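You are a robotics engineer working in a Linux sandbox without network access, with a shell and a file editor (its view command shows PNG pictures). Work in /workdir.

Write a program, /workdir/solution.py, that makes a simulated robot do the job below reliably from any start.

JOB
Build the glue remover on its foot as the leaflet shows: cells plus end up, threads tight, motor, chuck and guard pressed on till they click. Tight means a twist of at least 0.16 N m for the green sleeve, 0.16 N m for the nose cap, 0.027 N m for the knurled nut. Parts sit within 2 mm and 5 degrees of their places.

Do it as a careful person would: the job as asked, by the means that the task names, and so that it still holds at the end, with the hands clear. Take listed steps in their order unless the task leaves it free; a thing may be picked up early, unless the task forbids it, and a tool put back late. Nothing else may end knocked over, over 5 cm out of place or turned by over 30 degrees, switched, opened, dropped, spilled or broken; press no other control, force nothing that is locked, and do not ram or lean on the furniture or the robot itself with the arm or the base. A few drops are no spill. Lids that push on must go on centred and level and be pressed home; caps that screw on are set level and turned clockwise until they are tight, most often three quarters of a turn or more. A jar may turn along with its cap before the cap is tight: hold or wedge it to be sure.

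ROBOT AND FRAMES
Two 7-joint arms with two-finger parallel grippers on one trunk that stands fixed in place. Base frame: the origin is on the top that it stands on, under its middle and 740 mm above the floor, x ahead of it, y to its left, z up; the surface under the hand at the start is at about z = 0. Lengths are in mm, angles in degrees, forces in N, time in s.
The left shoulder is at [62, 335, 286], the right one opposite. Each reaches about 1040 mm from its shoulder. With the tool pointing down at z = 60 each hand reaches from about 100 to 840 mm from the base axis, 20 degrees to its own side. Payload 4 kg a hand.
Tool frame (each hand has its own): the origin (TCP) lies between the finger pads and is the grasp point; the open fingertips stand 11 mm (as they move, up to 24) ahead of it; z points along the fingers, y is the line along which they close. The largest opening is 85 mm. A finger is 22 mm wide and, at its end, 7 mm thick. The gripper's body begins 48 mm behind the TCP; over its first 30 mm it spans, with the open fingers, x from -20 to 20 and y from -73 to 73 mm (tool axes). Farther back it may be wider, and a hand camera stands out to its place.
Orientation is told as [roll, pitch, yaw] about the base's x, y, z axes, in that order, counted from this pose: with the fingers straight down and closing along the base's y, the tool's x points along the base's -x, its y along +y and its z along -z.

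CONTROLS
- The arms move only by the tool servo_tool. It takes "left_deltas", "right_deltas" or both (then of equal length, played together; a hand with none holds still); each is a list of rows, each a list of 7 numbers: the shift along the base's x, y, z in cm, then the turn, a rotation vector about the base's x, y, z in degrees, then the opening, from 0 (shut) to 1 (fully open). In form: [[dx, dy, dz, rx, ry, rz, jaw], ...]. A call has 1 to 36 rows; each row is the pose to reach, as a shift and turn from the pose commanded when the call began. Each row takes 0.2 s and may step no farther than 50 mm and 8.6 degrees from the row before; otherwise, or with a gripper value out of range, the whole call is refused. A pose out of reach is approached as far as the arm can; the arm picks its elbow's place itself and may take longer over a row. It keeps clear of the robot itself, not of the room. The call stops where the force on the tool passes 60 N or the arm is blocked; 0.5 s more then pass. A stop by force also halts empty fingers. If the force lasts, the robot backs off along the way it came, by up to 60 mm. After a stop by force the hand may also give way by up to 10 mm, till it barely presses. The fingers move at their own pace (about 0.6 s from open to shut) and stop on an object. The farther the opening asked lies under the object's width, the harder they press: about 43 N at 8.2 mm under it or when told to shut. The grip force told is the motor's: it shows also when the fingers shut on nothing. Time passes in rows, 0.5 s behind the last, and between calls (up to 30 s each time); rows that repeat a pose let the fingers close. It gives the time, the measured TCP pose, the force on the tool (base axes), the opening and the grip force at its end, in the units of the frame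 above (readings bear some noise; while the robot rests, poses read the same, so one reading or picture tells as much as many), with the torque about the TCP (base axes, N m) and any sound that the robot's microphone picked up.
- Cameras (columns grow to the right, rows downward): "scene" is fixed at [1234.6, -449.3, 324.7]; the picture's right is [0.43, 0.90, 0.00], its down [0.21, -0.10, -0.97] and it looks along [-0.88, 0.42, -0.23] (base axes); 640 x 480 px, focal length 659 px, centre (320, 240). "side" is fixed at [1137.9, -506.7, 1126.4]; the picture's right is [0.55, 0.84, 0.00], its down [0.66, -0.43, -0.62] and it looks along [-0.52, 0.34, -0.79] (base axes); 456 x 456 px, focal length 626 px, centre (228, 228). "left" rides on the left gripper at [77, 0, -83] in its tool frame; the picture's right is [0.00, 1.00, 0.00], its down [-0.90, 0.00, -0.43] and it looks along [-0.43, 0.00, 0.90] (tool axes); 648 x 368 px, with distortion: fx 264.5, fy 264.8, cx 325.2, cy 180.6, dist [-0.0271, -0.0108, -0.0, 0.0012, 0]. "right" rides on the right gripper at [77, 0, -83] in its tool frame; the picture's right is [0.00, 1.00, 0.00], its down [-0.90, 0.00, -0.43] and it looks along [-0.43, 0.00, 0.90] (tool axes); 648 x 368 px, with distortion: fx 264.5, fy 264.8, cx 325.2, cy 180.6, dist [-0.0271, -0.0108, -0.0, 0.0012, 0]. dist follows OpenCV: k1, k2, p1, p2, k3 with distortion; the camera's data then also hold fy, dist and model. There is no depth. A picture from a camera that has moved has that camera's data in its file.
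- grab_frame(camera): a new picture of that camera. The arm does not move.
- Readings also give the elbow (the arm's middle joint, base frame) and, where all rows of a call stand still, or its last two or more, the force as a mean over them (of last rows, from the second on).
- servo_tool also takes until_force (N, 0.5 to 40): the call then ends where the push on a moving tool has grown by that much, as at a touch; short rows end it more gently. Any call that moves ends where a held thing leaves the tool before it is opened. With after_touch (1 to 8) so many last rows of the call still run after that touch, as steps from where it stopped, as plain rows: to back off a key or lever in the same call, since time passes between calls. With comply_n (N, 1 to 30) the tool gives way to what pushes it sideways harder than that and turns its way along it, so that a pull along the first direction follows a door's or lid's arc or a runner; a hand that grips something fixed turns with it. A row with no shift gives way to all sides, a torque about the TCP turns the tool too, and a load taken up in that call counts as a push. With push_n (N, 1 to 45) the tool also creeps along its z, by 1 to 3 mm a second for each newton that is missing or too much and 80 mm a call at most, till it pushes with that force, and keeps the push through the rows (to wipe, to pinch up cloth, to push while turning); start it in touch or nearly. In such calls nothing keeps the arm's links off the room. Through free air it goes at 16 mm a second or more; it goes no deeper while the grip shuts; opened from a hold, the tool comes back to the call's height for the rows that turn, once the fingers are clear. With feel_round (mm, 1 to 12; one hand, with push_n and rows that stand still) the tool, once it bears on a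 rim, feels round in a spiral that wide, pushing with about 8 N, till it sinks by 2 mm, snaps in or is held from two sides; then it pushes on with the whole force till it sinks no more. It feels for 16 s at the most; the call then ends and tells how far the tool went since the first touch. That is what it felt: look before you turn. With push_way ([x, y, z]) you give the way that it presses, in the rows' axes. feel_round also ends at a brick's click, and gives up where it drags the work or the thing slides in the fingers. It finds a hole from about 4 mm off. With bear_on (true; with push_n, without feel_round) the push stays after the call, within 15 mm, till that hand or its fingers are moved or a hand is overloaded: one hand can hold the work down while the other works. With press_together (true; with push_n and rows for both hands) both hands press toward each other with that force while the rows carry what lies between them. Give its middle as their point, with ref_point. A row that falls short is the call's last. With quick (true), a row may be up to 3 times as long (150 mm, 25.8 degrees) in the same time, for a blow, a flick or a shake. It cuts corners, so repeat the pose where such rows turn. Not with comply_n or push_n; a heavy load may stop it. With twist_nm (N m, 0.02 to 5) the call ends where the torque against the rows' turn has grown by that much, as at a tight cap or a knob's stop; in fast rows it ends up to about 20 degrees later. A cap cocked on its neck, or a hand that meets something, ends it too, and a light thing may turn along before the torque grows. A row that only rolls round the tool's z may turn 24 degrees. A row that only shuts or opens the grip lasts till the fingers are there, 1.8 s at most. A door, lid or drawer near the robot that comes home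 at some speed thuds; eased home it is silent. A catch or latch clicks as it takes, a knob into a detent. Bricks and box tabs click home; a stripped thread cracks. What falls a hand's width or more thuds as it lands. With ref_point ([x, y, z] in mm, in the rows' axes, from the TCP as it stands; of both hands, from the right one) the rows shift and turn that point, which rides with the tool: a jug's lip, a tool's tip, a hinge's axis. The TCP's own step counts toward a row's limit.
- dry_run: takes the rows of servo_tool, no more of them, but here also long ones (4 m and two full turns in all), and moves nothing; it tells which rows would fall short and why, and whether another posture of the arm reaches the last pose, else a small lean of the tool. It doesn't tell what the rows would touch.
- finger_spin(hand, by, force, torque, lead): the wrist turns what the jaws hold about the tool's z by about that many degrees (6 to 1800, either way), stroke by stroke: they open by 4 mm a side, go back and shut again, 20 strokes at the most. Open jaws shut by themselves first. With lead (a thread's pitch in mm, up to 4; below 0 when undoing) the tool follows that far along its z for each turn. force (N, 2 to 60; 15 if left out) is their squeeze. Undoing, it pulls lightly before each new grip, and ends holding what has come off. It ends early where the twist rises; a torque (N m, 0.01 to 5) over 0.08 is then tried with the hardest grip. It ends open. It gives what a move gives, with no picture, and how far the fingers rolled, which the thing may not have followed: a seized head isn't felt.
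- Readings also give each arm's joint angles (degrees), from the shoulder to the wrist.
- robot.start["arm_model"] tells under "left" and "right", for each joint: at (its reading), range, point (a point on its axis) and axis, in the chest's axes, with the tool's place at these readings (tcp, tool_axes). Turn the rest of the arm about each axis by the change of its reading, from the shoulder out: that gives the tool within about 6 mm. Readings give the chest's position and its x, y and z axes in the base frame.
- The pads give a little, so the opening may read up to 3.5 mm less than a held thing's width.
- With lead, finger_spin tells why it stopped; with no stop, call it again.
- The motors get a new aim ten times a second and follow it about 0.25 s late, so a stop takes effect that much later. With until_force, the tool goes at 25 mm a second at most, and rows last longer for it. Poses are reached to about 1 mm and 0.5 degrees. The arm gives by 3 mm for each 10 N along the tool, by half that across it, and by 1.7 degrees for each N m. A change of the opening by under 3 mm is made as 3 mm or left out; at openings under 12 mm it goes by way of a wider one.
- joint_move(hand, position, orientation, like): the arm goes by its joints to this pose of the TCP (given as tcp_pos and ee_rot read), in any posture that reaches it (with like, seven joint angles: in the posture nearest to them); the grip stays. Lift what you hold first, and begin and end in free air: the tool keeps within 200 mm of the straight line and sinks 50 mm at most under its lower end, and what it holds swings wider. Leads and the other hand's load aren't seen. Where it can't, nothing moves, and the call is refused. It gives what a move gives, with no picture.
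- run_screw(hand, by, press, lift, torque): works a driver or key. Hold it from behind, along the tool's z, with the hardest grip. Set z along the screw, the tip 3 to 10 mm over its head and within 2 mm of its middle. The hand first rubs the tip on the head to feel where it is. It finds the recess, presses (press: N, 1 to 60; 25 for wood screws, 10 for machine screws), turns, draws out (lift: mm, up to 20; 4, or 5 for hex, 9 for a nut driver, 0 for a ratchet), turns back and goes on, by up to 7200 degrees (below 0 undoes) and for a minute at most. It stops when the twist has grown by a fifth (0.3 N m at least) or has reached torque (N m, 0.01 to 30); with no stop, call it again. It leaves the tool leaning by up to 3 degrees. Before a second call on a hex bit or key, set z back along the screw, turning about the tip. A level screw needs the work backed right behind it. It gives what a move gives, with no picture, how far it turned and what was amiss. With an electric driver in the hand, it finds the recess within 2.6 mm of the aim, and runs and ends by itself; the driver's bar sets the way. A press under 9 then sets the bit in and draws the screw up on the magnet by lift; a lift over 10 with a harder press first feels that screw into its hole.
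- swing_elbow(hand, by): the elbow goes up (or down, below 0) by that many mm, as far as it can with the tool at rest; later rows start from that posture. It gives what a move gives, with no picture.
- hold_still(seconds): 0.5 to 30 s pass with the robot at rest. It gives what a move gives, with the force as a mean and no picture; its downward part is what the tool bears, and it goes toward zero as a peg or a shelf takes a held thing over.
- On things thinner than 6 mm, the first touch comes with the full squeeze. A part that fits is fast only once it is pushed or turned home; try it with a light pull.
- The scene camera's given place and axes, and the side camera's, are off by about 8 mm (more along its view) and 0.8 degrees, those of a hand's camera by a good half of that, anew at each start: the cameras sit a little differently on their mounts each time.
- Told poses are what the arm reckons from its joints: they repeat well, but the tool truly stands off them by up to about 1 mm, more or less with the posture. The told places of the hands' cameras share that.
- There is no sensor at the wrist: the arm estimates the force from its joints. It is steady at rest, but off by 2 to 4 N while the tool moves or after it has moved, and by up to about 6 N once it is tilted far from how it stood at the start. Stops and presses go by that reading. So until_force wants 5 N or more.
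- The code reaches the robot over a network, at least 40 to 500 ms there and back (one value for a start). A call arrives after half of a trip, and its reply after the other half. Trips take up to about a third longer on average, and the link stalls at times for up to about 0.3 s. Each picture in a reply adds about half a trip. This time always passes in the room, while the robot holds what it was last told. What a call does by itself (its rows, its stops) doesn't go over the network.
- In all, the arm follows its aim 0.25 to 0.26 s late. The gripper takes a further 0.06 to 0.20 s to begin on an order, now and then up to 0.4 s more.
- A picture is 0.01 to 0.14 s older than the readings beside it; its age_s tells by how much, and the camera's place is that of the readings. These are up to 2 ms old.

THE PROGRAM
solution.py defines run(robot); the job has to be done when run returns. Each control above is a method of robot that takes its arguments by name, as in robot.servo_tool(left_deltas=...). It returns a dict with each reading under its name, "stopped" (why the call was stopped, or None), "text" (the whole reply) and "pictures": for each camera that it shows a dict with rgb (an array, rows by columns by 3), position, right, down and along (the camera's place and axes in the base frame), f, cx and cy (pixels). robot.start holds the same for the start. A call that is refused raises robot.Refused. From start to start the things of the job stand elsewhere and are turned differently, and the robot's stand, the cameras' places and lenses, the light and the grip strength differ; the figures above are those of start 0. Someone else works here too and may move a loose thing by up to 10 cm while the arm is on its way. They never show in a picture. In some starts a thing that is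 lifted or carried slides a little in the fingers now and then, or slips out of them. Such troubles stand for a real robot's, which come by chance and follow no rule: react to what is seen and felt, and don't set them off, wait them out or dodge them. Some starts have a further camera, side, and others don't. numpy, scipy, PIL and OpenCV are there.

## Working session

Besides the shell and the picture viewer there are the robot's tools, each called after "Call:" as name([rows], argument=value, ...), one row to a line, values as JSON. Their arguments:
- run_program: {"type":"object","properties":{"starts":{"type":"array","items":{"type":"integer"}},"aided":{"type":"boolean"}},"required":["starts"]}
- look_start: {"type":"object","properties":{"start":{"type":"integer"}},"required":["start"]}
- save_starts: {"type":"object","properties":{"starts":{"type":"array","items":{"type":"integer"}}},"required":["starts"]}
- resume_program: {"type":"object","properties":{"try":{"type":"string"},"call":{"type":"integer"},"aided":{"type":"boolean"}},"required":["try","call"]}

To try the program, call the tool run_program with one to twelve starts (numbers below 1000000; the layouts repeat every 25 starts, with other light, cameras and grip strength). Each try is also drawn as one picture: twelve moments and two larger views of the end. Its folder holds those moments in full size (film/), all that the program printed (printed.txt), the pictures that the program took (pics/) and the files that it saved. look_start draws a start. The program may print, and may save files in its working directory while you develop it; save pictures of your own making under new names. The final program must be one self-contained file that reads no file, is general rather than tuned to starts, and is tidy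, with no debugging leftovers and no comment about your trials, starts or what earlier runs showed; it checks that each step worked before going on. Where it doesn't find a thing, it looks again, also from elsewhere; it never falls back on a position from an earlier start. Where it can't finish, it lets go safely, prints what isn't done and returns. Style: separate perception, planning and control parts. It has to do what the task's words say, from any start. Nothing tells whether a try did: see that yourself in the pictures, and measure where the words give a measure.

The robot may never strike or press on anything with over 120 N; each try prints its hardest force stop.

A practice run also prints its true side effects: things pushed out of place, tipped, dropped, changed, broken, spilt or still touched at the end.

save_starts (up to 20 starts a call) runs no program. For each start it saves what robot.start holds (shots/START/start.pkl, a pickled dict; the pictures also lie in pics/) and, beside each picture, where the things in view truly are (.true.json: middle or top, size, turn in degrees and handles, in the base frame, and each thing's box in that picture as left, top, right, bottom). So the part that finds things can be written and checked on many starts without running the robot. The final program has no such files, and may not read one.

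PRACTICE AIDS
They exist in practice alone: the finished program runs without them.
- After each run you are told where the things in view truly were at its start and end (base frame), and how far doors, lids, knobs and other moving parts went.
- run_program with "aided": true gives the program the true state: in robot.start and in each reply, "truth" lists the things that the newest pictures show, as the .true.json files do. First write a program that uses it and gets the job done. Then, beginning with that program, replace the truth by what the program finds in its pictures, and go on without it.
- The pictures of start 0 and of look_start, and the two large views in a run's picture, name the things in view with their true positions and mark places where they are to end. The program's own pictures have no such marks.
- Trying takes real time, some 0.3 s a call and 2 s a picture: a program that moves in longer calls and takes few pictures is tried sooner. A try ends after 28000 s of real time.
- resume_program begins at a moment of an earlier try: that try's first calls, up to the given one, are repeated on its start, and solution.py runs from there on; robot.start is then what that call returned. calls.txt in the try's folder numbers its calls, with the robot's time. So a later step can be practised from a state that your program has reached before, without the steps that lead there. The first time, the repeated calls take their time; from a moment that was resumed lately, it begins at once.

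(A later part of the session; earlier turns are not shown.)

```bash
cd /workdir && cat src/00_head.py src/25_parts.py src/70_control.py
```

```text
"""Builds the glue remover on its foot. Lengths are in mm, angles in degrees, forces in N."""

import itertools
from collections import namedtuple

import cv2
import numpy as np
from scipy.ndimage import gaussian_filter1d
from scipy.optimize import least_squares
from scipy.spatial import cKDTree
from scipy.spatial.transform import Rotation
# ======================================================================================
# The things of the job: colours, sizes and how they fit together
# ======================================================================================

# Each colour is a mix of rows: mean and spread of its tint (see tints_of) from the mat's, and share.
TINTS = {
    "mat": [(0, 0, -.05, .025, .025, .22, .9), (0, -.01, -.65, .035, .035, .3, .1)],
    "table": [(.38, -.61, .23, .025, .04, .22, .9), (.39, -.62, -.4, .035, .05, .3, .1)],
    "block": [(.42, -.51, .1, .04, .06, .22, .85), (.43, -.5, -.7, .04, .07, .3, .15)],
    "white": [(.2, -.24, .5, .035, .06, .25, .85), (.17, -.21, -.2, .04, .06, .3, .15)],
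    "metal": [(.17, -.18, .25, .04, .04, .42, .75), (.08, -.08, -.4, .05, .05, .3, .15), (.3, -.36, -.2, .07, .12, .35, .1)],
    "black": [(.18, -.19, -1.0, .04, .05, .4, .68), (.06, -.04, -1.6, .07, .07, .45, .22), (.34, -.47, -1.4, .07, .16, .5, .1)],
    "purple": [(.36, .31, -.58, .13, .12, .33, .41), (.42, .54, -.83, .07, .07, .26, .4), (.25, .03, .03, .08, .1, .28, .19)],
    "pine": [(.02, -.33, -.11, .09, .1, .42, .3), (-.34, -.46, -.66, .13, .06, .24, .4), (-.13, -.37, -.4, .09, .05, .23, .3)],
    "green": [(-.76, -.92, -.5, .09, .07, .27, .6), (-.53, -.76, -.46, .17, .13, .45, .3), (-1.1, -1.1, -1.5, .17, .14, .42, .1)],
    "orange": [(.83, -.82, -.42, .05, .1, .35, .46), (.9, -1.03, -.7, .05, .13, .3, .28), (.71, -.55, -.22, .06, .1, .36, .26)],
    "brass": [(.4, -1.01, -.37, .05, .11, .33, .48), (.32, -.72, -.26, .06, .15, .56, .4), (.49, -1.3, -.9, .06, .21, .33, .12)]}
GROUND = ("mat", "table", "block")
COLOURS = ["any", *TINTS]

MAT_TOP, PLATE_TOP, BLOCK_TOP = 0.3, 13.3, 16.0
SCREWS = np.array([[x, y, PLATE_TOP + 0.4] for x in (-45.25, 45.25) for y in (-28.15, 28.15)])
POCKET_OFFSET, PIN_OFFSET = 9.7, 13.0

FOOT = Shape(
    [Slab((110, 76, PLATE_TOP), Pose(Z * PLATE_TOP / 2), "metal"),
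     Lathe([(0, 13.3, "any"), (23, 13.3, "black"), (23, 21, "black"), (20.2, 21, "black"),
            (20.2, 29.2, "black"), (0, 29.2, "black")])],
    [(*screw, 1.55, 3.0) for screw in SCREWS] + [(side * POCKET_OFFSET, 0, 29.3, 9.3, 0.5) for side in (-1, 1)], 3.0)
CELL = Shape(
    [Lathe([(0, 0, "purple"), (8.85, 0, "purple"), (8.85, 33.9, "purple"), (7.0, 33.9, "white"), (3.45, 33.9, "metal"),
            (3.45, 35, "metal"), (0, 35, "metal")])], spacing=1.6)
BRIDGE = Shape(
    [disc(19.7, 0, 8, "white")] + [disc(1.2, 8, 16, "brass", (0, side * PIN_OFFSET)) for side in (-1, 1)]
    + [Slab((28, 5, 0.2), Pose(Z * 8.1), "brass")],
    under_marks=[(side * POCKET_OFFSET, 0, 0, 9.2, 0.7) for side in (-1, 1)])
BOARD = Shape(
    [disc(19.5, 0, 1.6, "pine")] + [disc(3.0, 1.6, 4.2, "metal", (side * 9, 0)) for side in (-1, 1)],
    [(0, side * PIN_OFFSET, 1.6, r, 1.5) for side in (-1, 1) for r in (1.63, 3.46)],
    under_marks=[(0, side * PIN_OFFSET, 0, 1.63, 3.0) for side in (-1, 1)])
CUP = Shape(
    [Lathe([(0, 4, "orange"), (16.2, 4, "orange"), (16.2, 0, "orange"), (19.4, 0, "orange"), (19.4, 14.9, "orange"),
            (14.9, 15, "orange"), (14.35, 14.2, "orange"), (14.35, 7.1, "orange"), (0, 7.1, "orange")])],
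    [(0, side * PIN_OFFSET, 7.1, 1.6, 2.5) for side in (-1, 1)],
    under_marks=[(0, side * PIN_OFFSET, 4, 1.6, 2.5) for side in (-1, 1)])
MOTOR = Shape(
    [Lathe([(0, 0, "black"), (13.5, 0, "black"), (13.85, 3.6, "metal"), (13.85, 37.4, "metal"), (5, 38, "metal"),
            (5, 40.8, "metal"), (1.4, 40.8, "metal"), (1.4, 56.7, "metal"), (0, 56.7, "metal")])])
SLEEVE = Shape(
    [Lathe([(21, 0, "green"), (23.05, 0, "green"), (23.05, 72, "green"), (21.8, 72, "green"), (21.7, 78, "green"),
            (20.3, 78, "green")])], spacing=3.0)
CAP = Shape(
    [Lathe([(22, 0, "black"), (24, 0, "black"), (24, 11.6, "black"), (7.4, 16.3, "black"), (7.4, 18.8, "black"),
            (5.35, 18.8, "black"), (5.35, 13, "black"), (22, 8, "black")])])
CHUCK = Shape(
    [Lathe([(1.5, 0, "brass"), (5.75, 0, "brass"), (5.75, 16, "brass"), (3.8, 16, "brass"), (3.8, 22, "brass"),
            (2.9, 24, "brass"), (1.6, 24, "brass")])], spacing=1.2)
ROD = Shape([disc(1.5, 0, 50, "metal")], spacing=1.5)
NUT = Shape(
    [Lathe([(4.2, 0, "metal"), (7.05, 0, "metal"), (7.05, 8.9, "metal"), (4.5, 11.9, "metal"), (1.6, 11.9, "black"),
            (1.6, 8, "black"), (4.2, 7, "black")])], spacing=1.0)
GUARD = Shape(
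    [Lathe([(7.3, 0, "white"), (10.7, 0, "white"), (10.2, 9.8, "white"), (10.2, 67.1, "white"), (8.5, 70.1, "white"),
            (0, 70.1, "white"), (0, 68, "black"), (7.3, 68, "black")])])
BLOCK = Shape([Slab((220, 56, BLOCK_TOP), Pose(Z * BLOCK_TOP / 2), "block")], spacing=5.0)
PEDESTAL = Shape([disc(11, BLOCK_TOP, 25, "block", (-75, 0))], spacing=4.0)
LEAFLET = Shape([Slab((420, 305, 1), Pose([0, -22, 132.5], turn(X * 60.3)), "white")], spacing=8.0)
LEAFLET_STAND = Shape([Slab((420, 190, 2), Pose([0, 2, 1]), "any")], spacing=12.0)
POST = Shape([disc(56, 0, 280, "any")], spacing=12.0)

# The table top in the frame of the foot, which is bolted to it. Walls stand behind it and to its left.
TABLE_LOW, TABLE_HIGH = np.array([-700.0, -370.0]), np.array([700.0, 480.0])

# Heights of a part's bottom on its way home: it may first touch at entry, has found its way when it
# is under caught, can be let go at lodged, and ends at seat.
Heights = namedtuple("Heights", "entry caught lodged seat")
# Fingertips this far apart press on the part at this height.
Click = namedtuple("Click", "height opening")
# The thread's pitch, the squeeze and the torque (N m) to turn it with, and the fingertips' height on the part.
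Thread = namedtuple("Thread", "pitch squeeze torque tips")


# A part's slope is the angle between its axis and the vertical.
UP, SIDE, DOWN = 0, 90, 180


def slope_of(pose):
    return angle_between(pose.axis, Z)


def lies(pose):
    return abs(pose.axis[2]) < 0.7


class Part:
    """A part of the kit. The pads may hold it within band, a range of heights, but not within spared;
    in a tight spot also by its neck (heights and radius), and by its knobs (their width) when it is too
    thin to be taken off a top. It is centred on its host, or else stands offset along the foot's x.
    rests are the slopes at which it stays on a level top, a keyed part has to be turned like its host,
    and stand is its place on the parts block."""

    def __init__(self, name, shape, colours, band, heights, host=None, offset=0.0, fastening=None, spared=None,
                 neck=None, knobs=None, rests=(UP, SIDE, DOWN), keyed=False, stand=None):
        self.name, self.shape, self.colours, self.band, self.spared = name, shape, colours, band, spared
        self.heights, self.host, self.offset, self.fastening = Heights(*heights), host, offset, fastening
        self.neck, self.knobs, self.rests, self.keyed, self.stand = neck, knobs, rests, keyed, stand
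        self.radius, self.height = float(shape.solids[0].rz[:, 0].max()), float(shape.solids[0].rz[:, 1].max())
        self.centre = float(np.average(shape.points[:, 2], weights=shape.areas))
        self.flat, self.slender = self.height < self.radius, self.radius < 3
        self.plain = Shape(shape.solids[:1]) if keyed else shape
        self.rims = np.vstack([solid.rz + [abs(solid.at[0]), 0] for solid in shape.solids if isinstance(solid, Lathe)])

    def lift(self, slope):
        """How high the part's origin is when it touches a top at this slope."""
        return float((self.rims @ [np.sin(np.radians(slope)), -np.cos(np.radians(slope))]).max())

    def resting(self, slope, p=(0, 0, 0), yaw=0.0):
        """The pose with the part's middle over p, on a top at p's height."""
        R = turn(Z * yaw) @ turn(Y * slope)
        return Pose(np.array(p, float) + Z * self.lift(slope) - (R @ self.shape.middle) * [1, 1, 0], R)

    def rest_of(self, pose):
        """The resting slope that is nearest to a pose."""
        return min(self.rests, key=lambda rest: abs(rest - slope_of(pose)))

    def leans(self, pose):
        return abs(self.rest_of(pose) - slope_of(pose)) > 4

    def reversed(self, pose):
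        """The part end for end, at the same place."""
        return pose.turned(turn(pose.R[:, 1] * 180), pose(Z * self.centre))


# The parts in the order of the leaflet's steps.
PARTS = [
    Part("first cell", CELL, ("purple",), (13, 33), (30, 22, 18, 18), offset=-POCKET_OFFSET),
    Part("second cell", CELL, ("purple",), (13, 33), (42, 22, 18, 18), offset=POCKET_OFFSET),
    Part("contact bridge", BRIDGE, ("white",), (1, 8), (53, 50.5, 49, 49), rests=(UP, SIDE, 157), keyed=True),
    Part("round board", BOARD, ("pine",), (-2, 1.6), (65, 61.5, 60.5, 57), "contact bridge", knobs=24.0,
         rests=(UP, DOWN), keyed=True, stand=(-75, 0, 25)),
    Part("motor cup", CUP, ("orange",), (2, 15), (63, 59.8, 58.6, 58.6), "contact bridge", keyed=True),
    Part("motor", MOTOR, ("metal", "black"), (10, 37), (74, 70, 67, 66), "motor cup", fastening=Click(37.6, 14.0),
         rests=(UP, SIDE)),
    Part("green sleeve", SLEEVE, ("green",), (4, 72), (76, 30, 27, 22), fastening=Thread(1.7, 20, 0.35, 64.0),
         spared=(54, 63)),
    Part("nose cap", CAP, ("black",), (2, 11.5), (102, 99.8, 98.5, 94), fastening=Thread(1.5, 20, 0.35, 2.0)),
    Part("brass chuck", CHUCK, ("brass",), (1, 16), (124, 119, 115, 114), "motor", fastening=Click(24.0, 0.0),
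         neck=(17, 22, 3.8), rests=(UP, SIDE)),
    Part("steel rod", ROD, ("metal",), (17, 50), (139, 133, 124, 124), "brass chuck", rests=(UP, SIDE), stand=(85, 0, 3)),
    Part("knurled nut", NUT, ("metal",), (1, 9), (175, 134.5, 132, 130), "steel rod", fastening=Thread(0.7, 10, 0.05, 1.5)),
    Part("rod guard", GUARD, ("white",), (11, 67), (175, 112.2, 111, 110), "knurled nut", fastening=Click(70.1, 0.0))]
NAMED = {part.name: part for part in PARTS}
# ======================================================================================
# Control: one arm with its hand and camera
# ======================================================================================

class Setback(Exception):
    """A step didn't work; it may be tried again."""


class NoWay(Setback):
    """An arm can't get to where it is wanted."""


class Arm:
    OPEN = 85.0

    def __init__(self, robot, side):
        self.robot, self.side = robot, side
        self.chain, self.snapped = Chain(robot.start, side), False
        self._read(robot.start)
        self.aim, self.opening = self.pose, min(self.width, self.OPEN)
        first = View(robot.start["pictures"][side])
        self.told_camera, self.mat = self.pose.inv() @ first.told, first.mat
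        self.mount, self.foot = Pose(), None

    def _read(self, reply):
        def reading(name):
            return np.array(reply[self.side + "_" + name], float)

        self.reply = reply
        self.pose = Pose(reading("tcp_pos"),
                         Rotation.from_euler("xyz", reading("ee_rot"), degrees=True).as_matrix() @ TOOL_DOWN)
        self.q, self.force, self.width = reading("joint angles"), reading("wrist_force"), float(reading("grip_width"))
        self.snapped |= any(sound in str(reply.get("heard")) for sound in ("snap", "click"))

    @property
    def camera(self):
        """The camera's pose in the tool frame."""
        return self.told_camera @ self.mount

    def said(self, word):
        return word in self.reply["text"]

    def view_of(self, picture):
        view = View(picture, self.mount, width=self.width, mat=self.mat)
        view.tool = view.told @ self.told_camera.inv()
        return view

    def look(self):
        return self.view_of(self.robot.grab_frame(camera=self.side)["pictures"][self.side])

    def play(self, poses, opening=None, **options):
        """Send these poses as rows. Returns why the arm stopped early, or None."""
        self.opening = self.opening if opening is None else float(np.clip(opening, 0, self.OPEN))
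        for first in range(0, len(poses), 36):
            batch = poses[first:first + 36]
            rows = [[*map(float, (pose.p - self.aim.p) / 10), *map(float, rotvec(pose.R @ self.aim.R.T)),
                     self.opening / self.OPEN] for pose in batch]
            self._read(self.robot.servo_tool(**{self.side + "_deltas": rows}, **options))
            stopped = self.reply["stopped"] or ("out of reach" if self.said("out of reach") else None)
            if self.said("lies on the row's line"):
                way = [self.aim, *batch]
                self.aim = min((a.toward(b, share) for a, b in zip(way, batch) for share in np.linspace(0, 1, 11)),
                               key=lambda pose: sum(pose.gap(self.pose)))
            else:
                self.aim = self.pose if stopped or "push_n" in options else batch[-1]
            if stopped:
                return stopped
        return None

    def move(self, *goals, step=30.0, turn_step=6.0, rest=0, opening=None, **options):
        """Go through the goals in straight lines, then rest for some rows."""
        poses, last = [], self.aim
        for goal in goals:
            distance, angle = last.gap(goal)
            count = int(max(1, np.ceil(distance / step), np.ceil(angle / turn_step)))
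            poses += [last.toward(goal, (k + 1) / count) for k in range(count)]
            last = goal
        return self.play(poses + [last] * rest, opening, **options)

    def grip(self, opening):
        self.play([self.aim] * 3, opening)
        return self.width

    def sink(self, depth, step, force):
        """Go straight down, in rows of this length, until the tool touches. Tells whether it did."""
        return self.move(self.aim.shifted(-Z * depth), step=step, until_force=force) is not None

    def align(self, point, target):
        """Correct the aim until a point in the tool frame stands over the target."""
        for _ in range(3):
            miss = (target - self.pose(point)) * [1, 1, 0]
            if norm(miss) < 0.35:
                break
            self.play([self.aim.shifted(0.8 * miss)] * 2)

    def push(self, force, poses=None, **options):
        """Press straight down with a force, while going through these poses."""
        self.play(poses or [self.aim] * 6, push_n=float(np.clip(force, 2, 45)), push_way=[0, 0, -1], **options)

    def spin(self, by, thread):
        """Turn what is between the fingers. Gives how far they rolled and whether it is tight."""
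        self._read(self.robot.finger_spin(hand=self.side, by=by, force=thread.squeeze, torque=thread.torque,
                                          lead=float(np.copysign(thread.pitch, by))))
        self.aim, self.opening = self.pose, min(self.width, self.OPEN)
        return float(self.reply.get("fingers rolled", 0.0)), "torque asked" in str(self.reply["stopped"])

    def joint_move(self, q):
        pose = self.chain.pose(q)
        self._read(self.robot.joint_move(hand=self.side, position=pose.p.tolist(),
                                         orientation=angles_of(pose.R @ TOOL_DOWN), like=q.tolist()))
        self.aim = self.pose if self.reply["stopped"] else pose
        if self.reply["stopped"]:
            raise Setback("the %s arm was stopped on its way: %s" % (self.side, self.reply["stopped"]))

    def follow(self, route):
        """Go through postures, in joint moves short enough for the tool to stay near their chord."""
        route = list(route)
        while route:
            p = self.chain.forward(np.linspace(self.q, route[0], 13))[0]
            bows = norm(p - np.linspace(p[0], p[-1], 13)).max() > 110 or p[:, 2].min() < p[[0, -1], 2].min() - 25
            try:
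                if not bows:
                    self.joint_move(route[0])
                    route.pop(0)
                    continue
            except self.robot.Refused as refusal:
                if np.abs(route[0] - self.q).max() < 8:
                    raise Setback("a joint move of the %s arm was refused: %s" % (self.side, refusal))
            route.insert(0, (self.q + route[0]) / 2)
```

```bash
cd /workdir && cat src/80_looking.py src/35_search.py
```

```text
# ======================================================================================
# Control: both arms, getting about and looking
# ======================================================================================

class Crew:
    """The two arms. One works at a time, while the other is parked."""

    SURVEY = [(-280, -130), (0, -130), (280, -130), (280, 110), (0, 110), (-280, 110)]
    OUTSKIRTS = [(x, y) for x in (-520, -330, -110, 110, 330, 520) for y in (-260, -30, 200)]

    def __init__(self, robot):
        self.arms = {side: Arm(robot, side) for side in ("left", "right")}
        views = [self.arms[name].view_of(picture) if name in self.arms else View(picture)
                 for name, picture in robot.start["pictures"].items()]
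        self.scene = Scene(*self._spot_foot(views), [arm.chain.shoulder for arm in self.arms.values()])
        self.parking = {arm: parking_posture(arm.chain, self.scene.walls()) for arm in self.arms.values()}
        self.arm = self.main = max(self.arms.values(), key=self._elbow_room)

    def _spot_foot(self, views):
        """Search these views for the foot, and more from above if need be. Gives all views and its pose."""
        grid, more = plan_grid(Pose(), (100, -450), (900, 450)), self._look_round()
        fits = [search_foot(view, grid) for view in views]
        while max(score for score, _ in fits) < 0.48 and (view := next(more, None)):
            views.append(view)
            fits.append(search_foot(view, grid))
        score, foot = max(fits, key=lambda fit: fit[0])
        if score < 0.35:
            raise Setback("the foot is not in sight")
        return views, foot

    def _look_round(self):
        """Pictures to all sides from the raised hands."""
        for arm in self.arms.values():
            arm.move(arm.aim.shifted(Z * max(420 - arm.aim.p[2], 0)))
            for roll in np.sign(arm.q[6]) * np.array([135, 45, -45, -135]):
                arm.joint_move(np.r_[arm.q[:6], roll])
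                yield arm.look()

    def _elbow_room(self, arm):
        normal, offset = self.scene.walls()[0]
        shoulder = arm.chain.shoulder
        return min(offset - normal @ shoulder, 400) - abs(norm((self.scene.foot.p - shoulder)[:2]) - 470)

    def other(self, arm):
        return self.arms["left" if arm.side == "right" else "right"]

    # ---- getting about

    def obstacles(self, arm, but=None, parked=True):
        other = self.other(arm)
        points = [pose(shape.bounds) for shape, pose in self.scene.things(but)]
        if not self.scene.loose and self.scene.block is None:
            points.append(plan_grid(self.scene.foot, (-400, -300), (400, 300))[::8, ::8].reshape(-1, 3) + Z * 50)
        return Obstacles(arm.chain, self.scene.walls(), balls_of(other.chain, self.parking[other] if parked else other.q),
                         np.vstack(points))

    def workers(self, but=None):
        """Both arms as the planner needs them; a change of arms costs extra."""
        return [Worker(arm.side, self.obstacles(arm, but), arm.q, 1.5 * (arm is not self.main) + 0.5 * (arm is not self.arm))
                for arm in (self.main, self.other(self.main))]

    def rise(self, load=None):
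        """Lift the hand straight up until it is clear of the things."""
        arm, obstacles = self.arm, self.obstacles(self.arm)
        for _ in range(6):
            if obstacles.arm_gap(arm.q, load=load)[0] >= min(5.0, obstacles.arm_gap(arm.q, with_hand=False)[0]):
                break
            arm.move(arm.aim.shifted(Z * 35), step=12)

    def go(self, postures, load=None):
        """Move to the first of these postures that there is a way to."""
        self.rise(load)
        obstacles = self.obstacles(self.arm, parked=False)
        for q in postures[:5]:
            route = obstacles.route(self.arm.q, q, load)
            if route is not None:
                return self.arm.follow(route)
        raise NoWay("the %s arm finds no way there" % self.arm.side)

    def park(self, arm):
        if np.abs(arm.q - self.parking[arm])[:6].max() > 8:
            working, self.arm = self.arm, arm
            self.go([np.r_[self.parking[arm][:6], arm.q[6].clip(-120, 120)]])
            self.arm = working

    def use(self, side):
        """Make this the working arm, and give it."""
        arm = self.arms[side]
        self.park(self.other(arm))
        self.arm = arm
        if arm.foot is None:
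            self.calibrate(arm)
        self.scene.rebase(arm.foot)
        return arm

    # ---- looking

    def view_options(self, arm, target, distance, slant, earlier=(), but=None, along=None):
        """Ranked postures for a clear view of the target, unlike the earlier ones. A part that lies
        along a line is best seen end on, but a slender one from the side."""
        options = []
        for stretch in (1.0, 1.25, 1.6):
            poses, directions = viewpoints(arm.camera, target, distance * stretch)
            costs = np.abs(np.degrees(np.arccos(-directions[:, 2].clip(-1, 1))) - slant) / 30 + 3 * (stretch - 1)
            for view in earlier:
                before = unit(target - view.camera.p)
                costs += 3 * np.maximum(0, 1 - norm(directions - before) / 0.75)
                if but is not None and but.slender and along is None:
                    costs += 2.5 * np.abs(unit(directions[:, :2]) @ unit(before[:2]))
            if along is not None:
                aligned = np.abs(directions @ along)
                costs += 2.5 * aligned if but.slender else 2 * np.maximum(0, 0.5 - aligned)
            sight = target - directions[:, None] * np.linspace(12, distance, 30)[:, None]
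            for shape, pose in self.scene.things(but):
                costs += 4 * shape.contains(pose.local(sight)).any(1)
            options += rated_postures(self.obstacles(arm), arm.q, poses, costs)
            if options and min(cost for cost, _ in options) < 2.5:
                break
        return sorted(options, key=lambda option: option[0])

    def observe(self, *aim, **details):
        """A picture as view_options describes it, by the working arm if that can get a good one."""
        options = self.view_options(self.arm, *aim, **details)
        if self.arm.foot is not None and (not options or options[0][0] > 4):
            other = self.other(self.arm)
            others = self.view_options(other, *aim, **details)
            if others and (not options or others[0][0] + (0.5 if other is self.main else 2.5) < options[0][0]):
                self.use(other.side)
                options = self.view_options(self.arm, *aim, **details)
        if self.arm.opening < 60:
            self.rise()
            self.arm.grip(Arm.OPEN)
        self.go([q for _, q in options])
        return self.arm.look()

    def calibrate(self, arm):
        """Learn how the camera sits on the hand and where the foot is, from the foot's screws."""
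        scene, views, sightings = self.scene, [], []
        for count, (distance, slant) in enumerate([(300, 0), (185, 25), (185, 25), (185, 25), (185, 42), (185, 25)] * 2):
            view = self.observe(scene.foot(Z * 32), distance, slant, views[1:][-2:])
            views.append(view)
            tower = scene.tower()[1:]
            score, seen = fit_foot_freely(view, scene.foot, tower)
            if score < 0.4:
                continue
            sightings += [(view, index, pixel) for index, pixel in screw_pixels(view, seen, tower)]
            if len(sightings) >= 3:
                arm.mount, foot, miss = solve_mount(sightings, scene.foot)
                view.camera = view.told @ arm.mount
                if self.other(arm).foot is None:
                    scene.foot = foot
                if count >= 5 and len(sightings) >= 18 and miss < 0.6:
                    arm.foot = foot
                    return
        raise Setback("the %s camera could not be checked against the foot" % arm.side)

    def overviews(self, places, distance, slant):
        """Pictures of these places on the table, as far as the arms can get them."""
        view = None
        for place in places:
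            try:
                again = view is not None and norm((view.at_height(view.centre, 0) - place)[:2]) < 60
                view = self.observe(place * [1, 1, 0], distance, 25 if again else slant, [view] if again else [])
                yield place, view
            except Setback as setback:
                print("No picture of one place:", setback)

    def survey(self):
        """Look over the whole table."""
        scene = self.scene
        views = [view for _, view in self.overviews([scene.foot([x, y, 0]) for x, y in self.SURVEY], 330, 0)]
        score, leaflet = search_leaflet(views, scene.foot)
        if score > 0.7:
            scene.leaflet = leaflet
        ratings = scene.update(views, plan_grid(scene.foot, (-500, -340), (500, 330)))
        for part, score in ratings.items():
            if score < 0.3 or part.stand and not scene.on_stand(part, scene.loose[part], scene.block):
                scene.loose.pop(part, None)
                self.find(part)

    def examine(self, part):
        """Look closely at a loose part, until its pose is sure. Tells whether it was there."""
        scene, views = self.scene, []
        for _ in range(7):
            believed = scene.loose[part]
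            target, along = believed(part.shape.middle), believed.axis if lies(believed) else None
            slant = 42 if along is not None or len(views) > 1 else 0 if part.keyed and not views else 25
            try:
                views.append(self.observe(target, 165, slant, views, part, along))
            except NoWay:
                scene.rule_out(part, believed)
                return False
            if len(views) < 2:
                continue
            scene.follow_block(views, scene.grid_round(target, 230))
            believed = scene.loose[part]
            scene.forget(part)
            if not scene.on_tower(part, believed):
                scene.search(part, views, scene.grid_round(target, 70), believed, scene.SURE)
            score, pose, lead = scene.identify(part, views, scene.loose.pop(part, believed))
            if score > scene.SURE or score > scene.LIKELY and len(views) < 4:
                scene.loose[part] = pose
                askew = part.leans(pose) or scene.on_tower(part, pose)
                if score > scene.SURE and (lead > 0.06 and len(views) >= 2 + askew or len(views) >= 4):
                    scene.update(views, scene.grid_round(target, 150))
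                    scene.sharpen_round(part, views)
                    return part in scene.loose
            else:
                scene.rule_out(part, believed)
                if scene.search(part, views[-1:], scene.grid_round(target, 150)) < scene.SURE:
                    break
                views = views[-1:]
        scene.forget(part)
        return False

    def find(self, part):
        """Find a loose part and take its exact pose; search the table if it isn't where it was."""
        scene = self.scene
        last = scene.loose[part].p if part in scene.loose else scene.last_seen.get(part, scene.foot([0, -200, 0]))
        if part not in scene.loose and part not in scene.last_seen and part.stand and scene.block is not None:
            scene.loose[part] = scene.block @ Pose(part.stand)
        if part in scene.loose and self.examine(part):
            return
        if self._spot(part, [last, last], 300, 0, 0.12):
            return
        if norm((last - scene.foot.p)[:2]) < 120:
            scene.loose[part] = scene.seat(part, part.heights.lodged + 6)
            if self.examine(part):
                return
        for places, distance, slant in ((self.SURVEY, 300, 0), (self.OUTSKIRTS, 230, 25)):
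            places = sorted((scene.foot([x, y, 0]) for x, y in places), key=lambda p: norm(p - last))
            if self._spot(part, places, distance, slant, scene.LIKELY):
                return
        scene.ruled_out.clear()
        raise Setback("the %s is nowhere to be seen" % part.name)

    def _spot(self, part, places, distance, slant, least):
        """Search pictures of these places for a part, and examine what looks like it. Tells whether it was found."""
        scene = self.scene
        for place, view in self.overviews(places, distance, slant):
            grid = scene.grid_round(place, distance)
            scene.update([view], grid)
            for _ in range(2):
                if (part in scene.loose or scene.search(part, [view], grid, least=least) > least) and self.examine(part):
                    return True
        return False

    def inspect(self, part):
        """Measure a part on the tower from two sides, and forget it if it isn't there."""
        scene, views, heights = self.scene, [], part.heights
        for _ in range(4):
            target = scene.built[part](Z * max(part.height - 15, part.height / 2))
            view = self.observe(target, 150 + part.shape.reach, 42, views, part)
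            view.camera = view.camera.shifted(-scene.misplacement(view, part, [(part.shape, scene.built[part])]))
            views.append(view)
            if len(views) >= 2:
                highest = heights.caught if len(views) == 2 else heights.entry
                score, pose = scene.measure(part, views, np.arange(heights.seat, highest + 3, 2.5))
                if score > (0.1 if part.slender else 0.25):
                    upside_down = part.shape is CELL and plus_end_lead(views, pose, scene.tower(part)) < -0.2
                    scene.built[part] = part.reversed(pose) if upside_down else pose
                    return True
        scene.forget(part)
        return False
# ======================================================================================
# Perception: searching the table for things
# ======================================================================================

GRAIN = 2.0


def plan_grid(frame, low, high):
    """A grid of points on the table, between two corners given in a frame."""
    x, y = np.meshgrid(*(np.arange(a, b, GRAIN) for a, b in zip(low, high)))
    return frame(np.dstack([x, y, 0 * x]))


def plan_evidence(views, masks, colours, points):
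    """How much the pictures show these colours at each point of a grid."""
    got, total = np.zeros(points.shape[:2], np.float32), 1e-2
    for view, mask in zip(views, masks):
        pixels, local = view.project(points), view.camera.local(points)
        weight = sample(mask, pixels) * (local[..., 2] > 0.5 * norm(local)) * (view.focal[0] / norm(local)) ** 2
        got += weight * sample(np.max([view.likeness(colour) for colour in colours], 0), pixels)
        total = total + weight
    return got / total


def footprint(points):
    """A filter that answers to a patch in the form of these points, with nothing round it."""
    half = int(norm(points[:, :2]).max() / GRAIN) + 6
    fine = np.zeros((8 * half + 4, 8 * half + 4), np.uint8)
    for x, y in np.round(points[:, :2] * 4 / GRAIN + 4 * half + 1.5).astype(int):
        fine[y, x] = 1
    gap = int(np.clip(half, 9, 31)) // 2 * 2 + 1
    fine = cv2.morphologyEx(fine, cv2.MORPH_CLOSE, np.ones((gap, gap), np.uint8))
    ring = cv2.dilate(fine, cv2.getStructuringElement(cv2.MORPH_ELLIPSE, (33, 33))) - fine
    return cv2.resize((fine / fine.sum() - 0.8 * ring / ring.sum()).astype(np.float32) * 16, None, fx=0.25, fy=0.25,
                      interpolation=cv2.INTER_AREA)


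def patches(layers, grid, yaws, count):
    """The likeliest places and yaws of a thing. Each layer is a plan of evidence and the points that it should show."""
    answers = np.array([sum(cv2.filter2D(evidence, -1, footprint(points @ turn(Z * yaw).T),
                                         borderType=cv2.BORDER_REPLICATE) for evidence, points in layers) for yaw in yaws])
    best, found = answers.max(0), []
    for _ in range(count):
        row, col = np.unravel_index(best.argmax(), best.shape)
        if best[row, col] < 0.12:
            break
        found.append((grid[row, col], heading(grid[0, 1] - grid[0, 0]) + yaws[answers[:, row, col].argmax()]))
        cv2.circle(best, (int(col), int(row)), int(norm(layers[0][1][:, :2]).max() / GRAIN) + 3, 0, -1)
    return found


def best_views(views, shape, pose, others=(), count=3):
    """The views that show most of a thing, and largest."""
    points = pose(shape.points[::max(1, len(shape.points) // 40)])
    shown = np.array([unhidden(view, points, others).mean() for view in views])
    worth = shown ** 2 * [view.scale(pose.p) for view in views]
    return [views[k] for k in np.argsort(-worth)[:count] if shown[k] > 0.4 and worth[k] > 0.4 * worth.max()]


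def rating(views, shape, pose, others=()):
    """How well the pictures agree with a thing at this pose, from 0 to 1."""
    return max(edge_score(views, shape, pose, others), 0.0) * colour_score(views, shape, pose, others) ** 0.5


def settle(views, shape, pose, freedom, others=()):
    """Fit a guessed pose to the views that show it best. Gives its rating and the pose."""
    views = best_views(views, shape, pose, others)
    pose = refine(views, shape, pose, freedom, others=others, reaches=(5, 3.5, 2.5, 2, 1.5))
    return rating(views, shape, pose, others), pose


def search_foot(view, grid):
    """The foot's rating and pose, but for a half turn."""
    mask = view.uncovered([])
    layers = [(plan_evidence([view], [mask], ("metal", "black"), grid + Z * PLATE_TOP), FOOT.points),
              (plan_evidence([view], [mask], ("black",), grid + Z * 24), FOOT.points[FOOT.points[:, 2] > 20])]
    fits = [settle([view], FOOT, upright(p, yaw), [12, 12, 0, 0, 0, 5])
            for p, yaw in patches(layers, grid, np.arange(0, 180, 6), 4)]
    return max(fits, key=lambda fit: fit[0], default=(0.0, None))


def fit_foot_freely(view, expected, others):
    """The foot's rating and pose in a close picture from a camera whose place is still unsure."""
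    guesses = [expected] + [seek([view], FOOT, expected.shifted(view.camera.axis * depth), 16, (0,), others, view.camera.R, 17)
                            for depth in range(-16, 17, 8)]
    _, found = search_foot(view, plan_grid(expected, (-150, -150), (150, 150)))
    if found is not None:
        found = upright(found.p, expected.yaw + wrap(found.yaw - expected.yaw, 180))
        guesses += [found.shifted(unit(found.p - view.camera.p) * depth) for depth in range(-24, 25, 8)]
    return max((settle([view], FOOT, guess, [8, 8, 8, 1, 1, 3], others) for guess in guesses), key=lambda fit: fit[0])


def facing_mat(views, foot):
    """The foot's pose turned so that its y points across the wide part of the mat."""
    def mat_behind(frame):
        grid = plan_grid(frame, (-400, 125), (400, 200))
        return plan_evidence(views, [view.uncovered([]) for view in views], ("mat",), grid).mean()

    return max((foot, foot.turned(turn(Z * 180))), key=mat_behind)


def search_leaflet(views, foot):
    """The leaflet's rating and pose, from the line where it meets the mat behind the foot."""
    grid = plan_grid(foot, (-480, 40), (480, 400))
    mat = plan_evidence(views, [view.uncovered([]) for view in views], ("mat",), grid)
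    paper = plan_evidence(views, [view.uncovered([]) for view in views], ("white", "metal"), grid + Z * 10)
    along, across = np.meshgrid(np.arange(-130, 131) * GRAIN, np.arange(-80, 81) * GRAIN)
    best = []
    for yaw in range(-30, 31, 2):
        x, y, _ = np.moveaxis(np.dstack([along, across, 0 * along]) @ turn(Z * yaw), -1, 0)
        front, face = (np.abs(x) < 210) & (y < 0) & (y > -25), (np.abs(x) < 210) & (y > 4) & (y < 30)
        answer = sum(cv2.filter2D(plan, -1, (strip / strip.sum()).astype(np.float32), borderType=cv2.BORDER_CONSTANT)
                     for plan, strip in ((mat, front), (paper, face)))
        at = np.unravel_index(answer.argmax(), answer.shape)
        best.append((answer[at], upright(grid[at], foot.yaw + yaw) @ Pose(-Y * LEAFLET.low[1])))
    answer, pose = max(best, key=lambda found: found[0])
    return answer / 2, refine(views, LEAFLET, pose, [25, 8, 0, 0, 0, 2], foot.R, reaches=(14, 10, 7, 5))


def screw_pixels(view, foot, others):
    """The dark sockets of the foot's screws in a picture, as (index, pixel)."""
    grey, found = np.log(view.rgb.mean(2) + 10), []
    for index, screw in enumerate(foot(SCREWS)):
        if unhidden(view, screw + 6 * np.array([X, Y, -X, -Y]), others).all():
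            size, guess = view.scale(screw), view.project(screw)
            dip = cv2.GaussianBlur(grey, (0, 0), 1.7 * size) - cv2.GaussianBlur(grey, (0, 0), 0.9 * size)
            offsets = np.dstack(np.meshgrid(*[np.linspace(-2.5, 2.5, 101) * size] * 2))
            depth = cv2.remap(dip, (guess + offsets).astype(np.float32), None, cv2.INTER_CUBIC)
            if depth.max() > 0.04:
                weight = np.maximum(depth - 0.7 * depth.max(), 0)
                found.append((index, guess + (offsets * weight[..., None]).sum((0, 1)) / weight.sum()))
    return found


def solve_mount(sightings, foot):
    """How a hand's camera sits off its told place, and the foot's pose, from sightings of the screws
    as (view, index, pixel). Also gives the typical miss in pixels."""
    def unpack(x):
        return Pose(x[:3], turn(x[3:6])), upright(np.r_[foot.p[:2], MAT_TOP] + x[6:9], foot.yaw + x[9])

    def misses(x):
        mount, place = unpack(x)
        return np.concatenate([view.project(place(SCREWS[index]), view.told @ mount) - pixel
                               for view, index, pixel in sightings])

    expected = np.array([6, 6, 6, 0.5, 0.5, 0.5, 30, 30, 0.15, 5])
    x = np.zeros(10)
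    for width in (3.0, 0.6):
        x = least_squares(lambda x: np.r_[misses(x), 0.4 * x / expected], x, loss="soft_l1", f_scale=width).x
    return *unpack(x), float(np.median(np.abs(misses(x))))


def mark_contrast(views, shape, pose, others):
    """How much a round part's marks differ from what lies to both sides of them."""
    contrast, turns = 0.0, turns_about(Z, np.array([-17, -13, -3, 0, 3, 13, 17]))
    for view, (x, y, z, _, _, facing) in itertools.product(views, shape.marks):
        eye, points = pose.local(view.camera.p), turns @ [x, y, z]
        if (eye[2] - z) * facing > 0 and not shape.hides(points[3:4], eye)[0] and unhidden(view, pose(points[3:4]), others)[0]:
            level = np.log(sample(view.rgb, view.project(pose(points))[None])[0] + 10)
            mark = level[2:5].mean(0)
            contrast += np.sqrt(max((mark - level[:2].mean(0)) @ (mark - level[5:].mean(0)), 0))
    return contrast / len(views)


def turned_to_marks(views, shape, pose, others=(), turns=range(-90, 90, 6), needed_lead=0.0):
    """Find the turn about its axis at which a round part's holes or pins fit the pictures."""
    def score(option):
        return edge_score(views, shape, option, others) + 0.1 * mark_contrast(views, shape, option, others)

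    best = max((pose @ upright((0, 0, 0), yaw) for yaw in turns), key=score)
    if score(best) < score(pose) + needed_lead:
        return pose
    return refine(views, shape, best, [1, 1, 0, 0, 0, 3], pose.R, others, (1.5, 1.5, 1.5))


def fit_resting(views, part, pose, others=(), span=0.0, wobble=0.0):
    """Fit a part that rests on a top, where it may lean by wobble. Gives its rating and pose."""
    shape, lying = part.shape, abs(pose.axis[2]) < 0.97
    views = best_views(views, shape, pose, others)
    if span:
        pose = seek(views, shape, pose, span, (-18, -9, 0, 9, 18) if lying else (0,), others)
    score, pose = settle(views, shape, pose, [6, 6, 0, wobble, wobble, 10 * lying], others)
    if part.keyed and score > 0.1 and not lying:
        pose = turned_to_marks(views, shape, pose, others)
    return loose_rating(views, shape, pose, others), pose


def fit_leaning(views, part, pose, others):
    """Fit a part at any slope and height. Gives its rating and pose."""
    views = best_views(views, part.shape, pose, others)
    pose = refine(views, part.plain, pose, [5, 5, 5, 12, 12, 0], pose.R, others, (7, 5, 4, 3))
    if part.keyed and edge_score(views, part.plain, pose, others) > 0.2:
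        pose = turned_to_marks(views, part.shape, pose, others)
    pose = refine(views, part.shape, pose, [3, 3, 3, 8, 8, 3 * part.keyed], pose.R, others, (3, 2.5, 2, 1.5))
    return loose_rating(views, part.shape, pose, others), pose


def loose_rating(views, shape, pose, others):
    """The rating of a thing with bare ground round it. What looks like the rod must also end like it."""
    score = rating(views, shape, pose, others)
    if shape is ROD and lies(pose):
        score -= 0.8 * max(rating(views, shape, pose @ Pose(Z * shift), others) for shift in (-50, 50))
    return score * (0.3 + 0.7 * surround_score(views, shape, pose, others))


def plus_end_lead(views, pose, others=()):
    """From -1 to 1: how clearly a cell's bright plus end is the one that its axis points to."""
    angle = np.radians(np.arange(0, 360, 30))
    rings = np.vstack([r * np.c_[np.cos(angle), np.sin(angle), 0 * angle] for r in (2.0, 4.0, 5.5)])
    got, total = 0.0, 0.3
    for view, (end, height) in itertools.product(views, ((1, 34.3), (-1, 0.0))):
        points = pose(rings + Z * height)
        weight = max(end * pose.axis @ unit(view.camera.p - points[0]) - 0.3, 0) * unhidden(view, points, others) / len(rings)
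        brightness = sample(tints_of(view.rgb) - view.mat, view.project(points)[None])[0, :, 2]
        got += end * weight.sum() * np.clip((brightness.mean() + 0.75) / 0.3, -1, 1)
        total += weight.sum()
    return got / total


def level_axes(tool):
    """Upright axes whose y is nearest to the line along which the fingers close."""
    closing = unit(tool.R[:, 1] * [1, 1, 0])
    return np.array([np.cross(closing, Z), closing, Z]).T


def fit_gripped(view, part, pose, others):
    """The pose in the tool frame of a part that the fingers have just shut on where it rested."""
    closing = view.tool.R[:, 1]
    crosswise = abs(pose.axis @ closing) < 0.7
    if crosswise:
        pose = pose.turned(swing(pose.axis, pose.axis - closing * (pose.axis @ closing)), pose(part.shape.middle))
    pose = pose.shifted(-closing * view.tool.local(pose(Z * part.height / 2))[1])
    freedom = [0.05 if part.slender else 1.0, 0.3, 0.3, 0.2, 0.3, 1.0 if part.keyed else 0.3]
    return view.tool.inv() @ refine([view], part.shape, pose, freedom, level_axes(view.tool), others, (4, 3, 2, 1.5, 1.5))


def fit_held(view, part, held):
    """The pose in the tool frame of a carried part, which may have slid or turned between the pads."""
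    shape, axes, expected = part.shape, view.tool.R[:, [2, 0, 1]], view.tool @ held
    best, needed = expected, edge_score([view], shape, expected) + 0.1
    for start in (expected, seek([view], shape, expected, 9, range(-20, 21, 5), axes=axes, steps=19)):
        pose = refine([view], shape, start, [2, 2, 0.2, 0.2, 0.2, 4], axes)
        score = edge_score([view], shape, pose)
        if score > needed + 0.15 and not part.slender:
            best, needed = pose, score - 0.15
    if part.keyed:
        best = turned_to_marks([view], shape, best, (), range(-30, 31, 3), 0.04)
    return view.tool.inv() @ best
```

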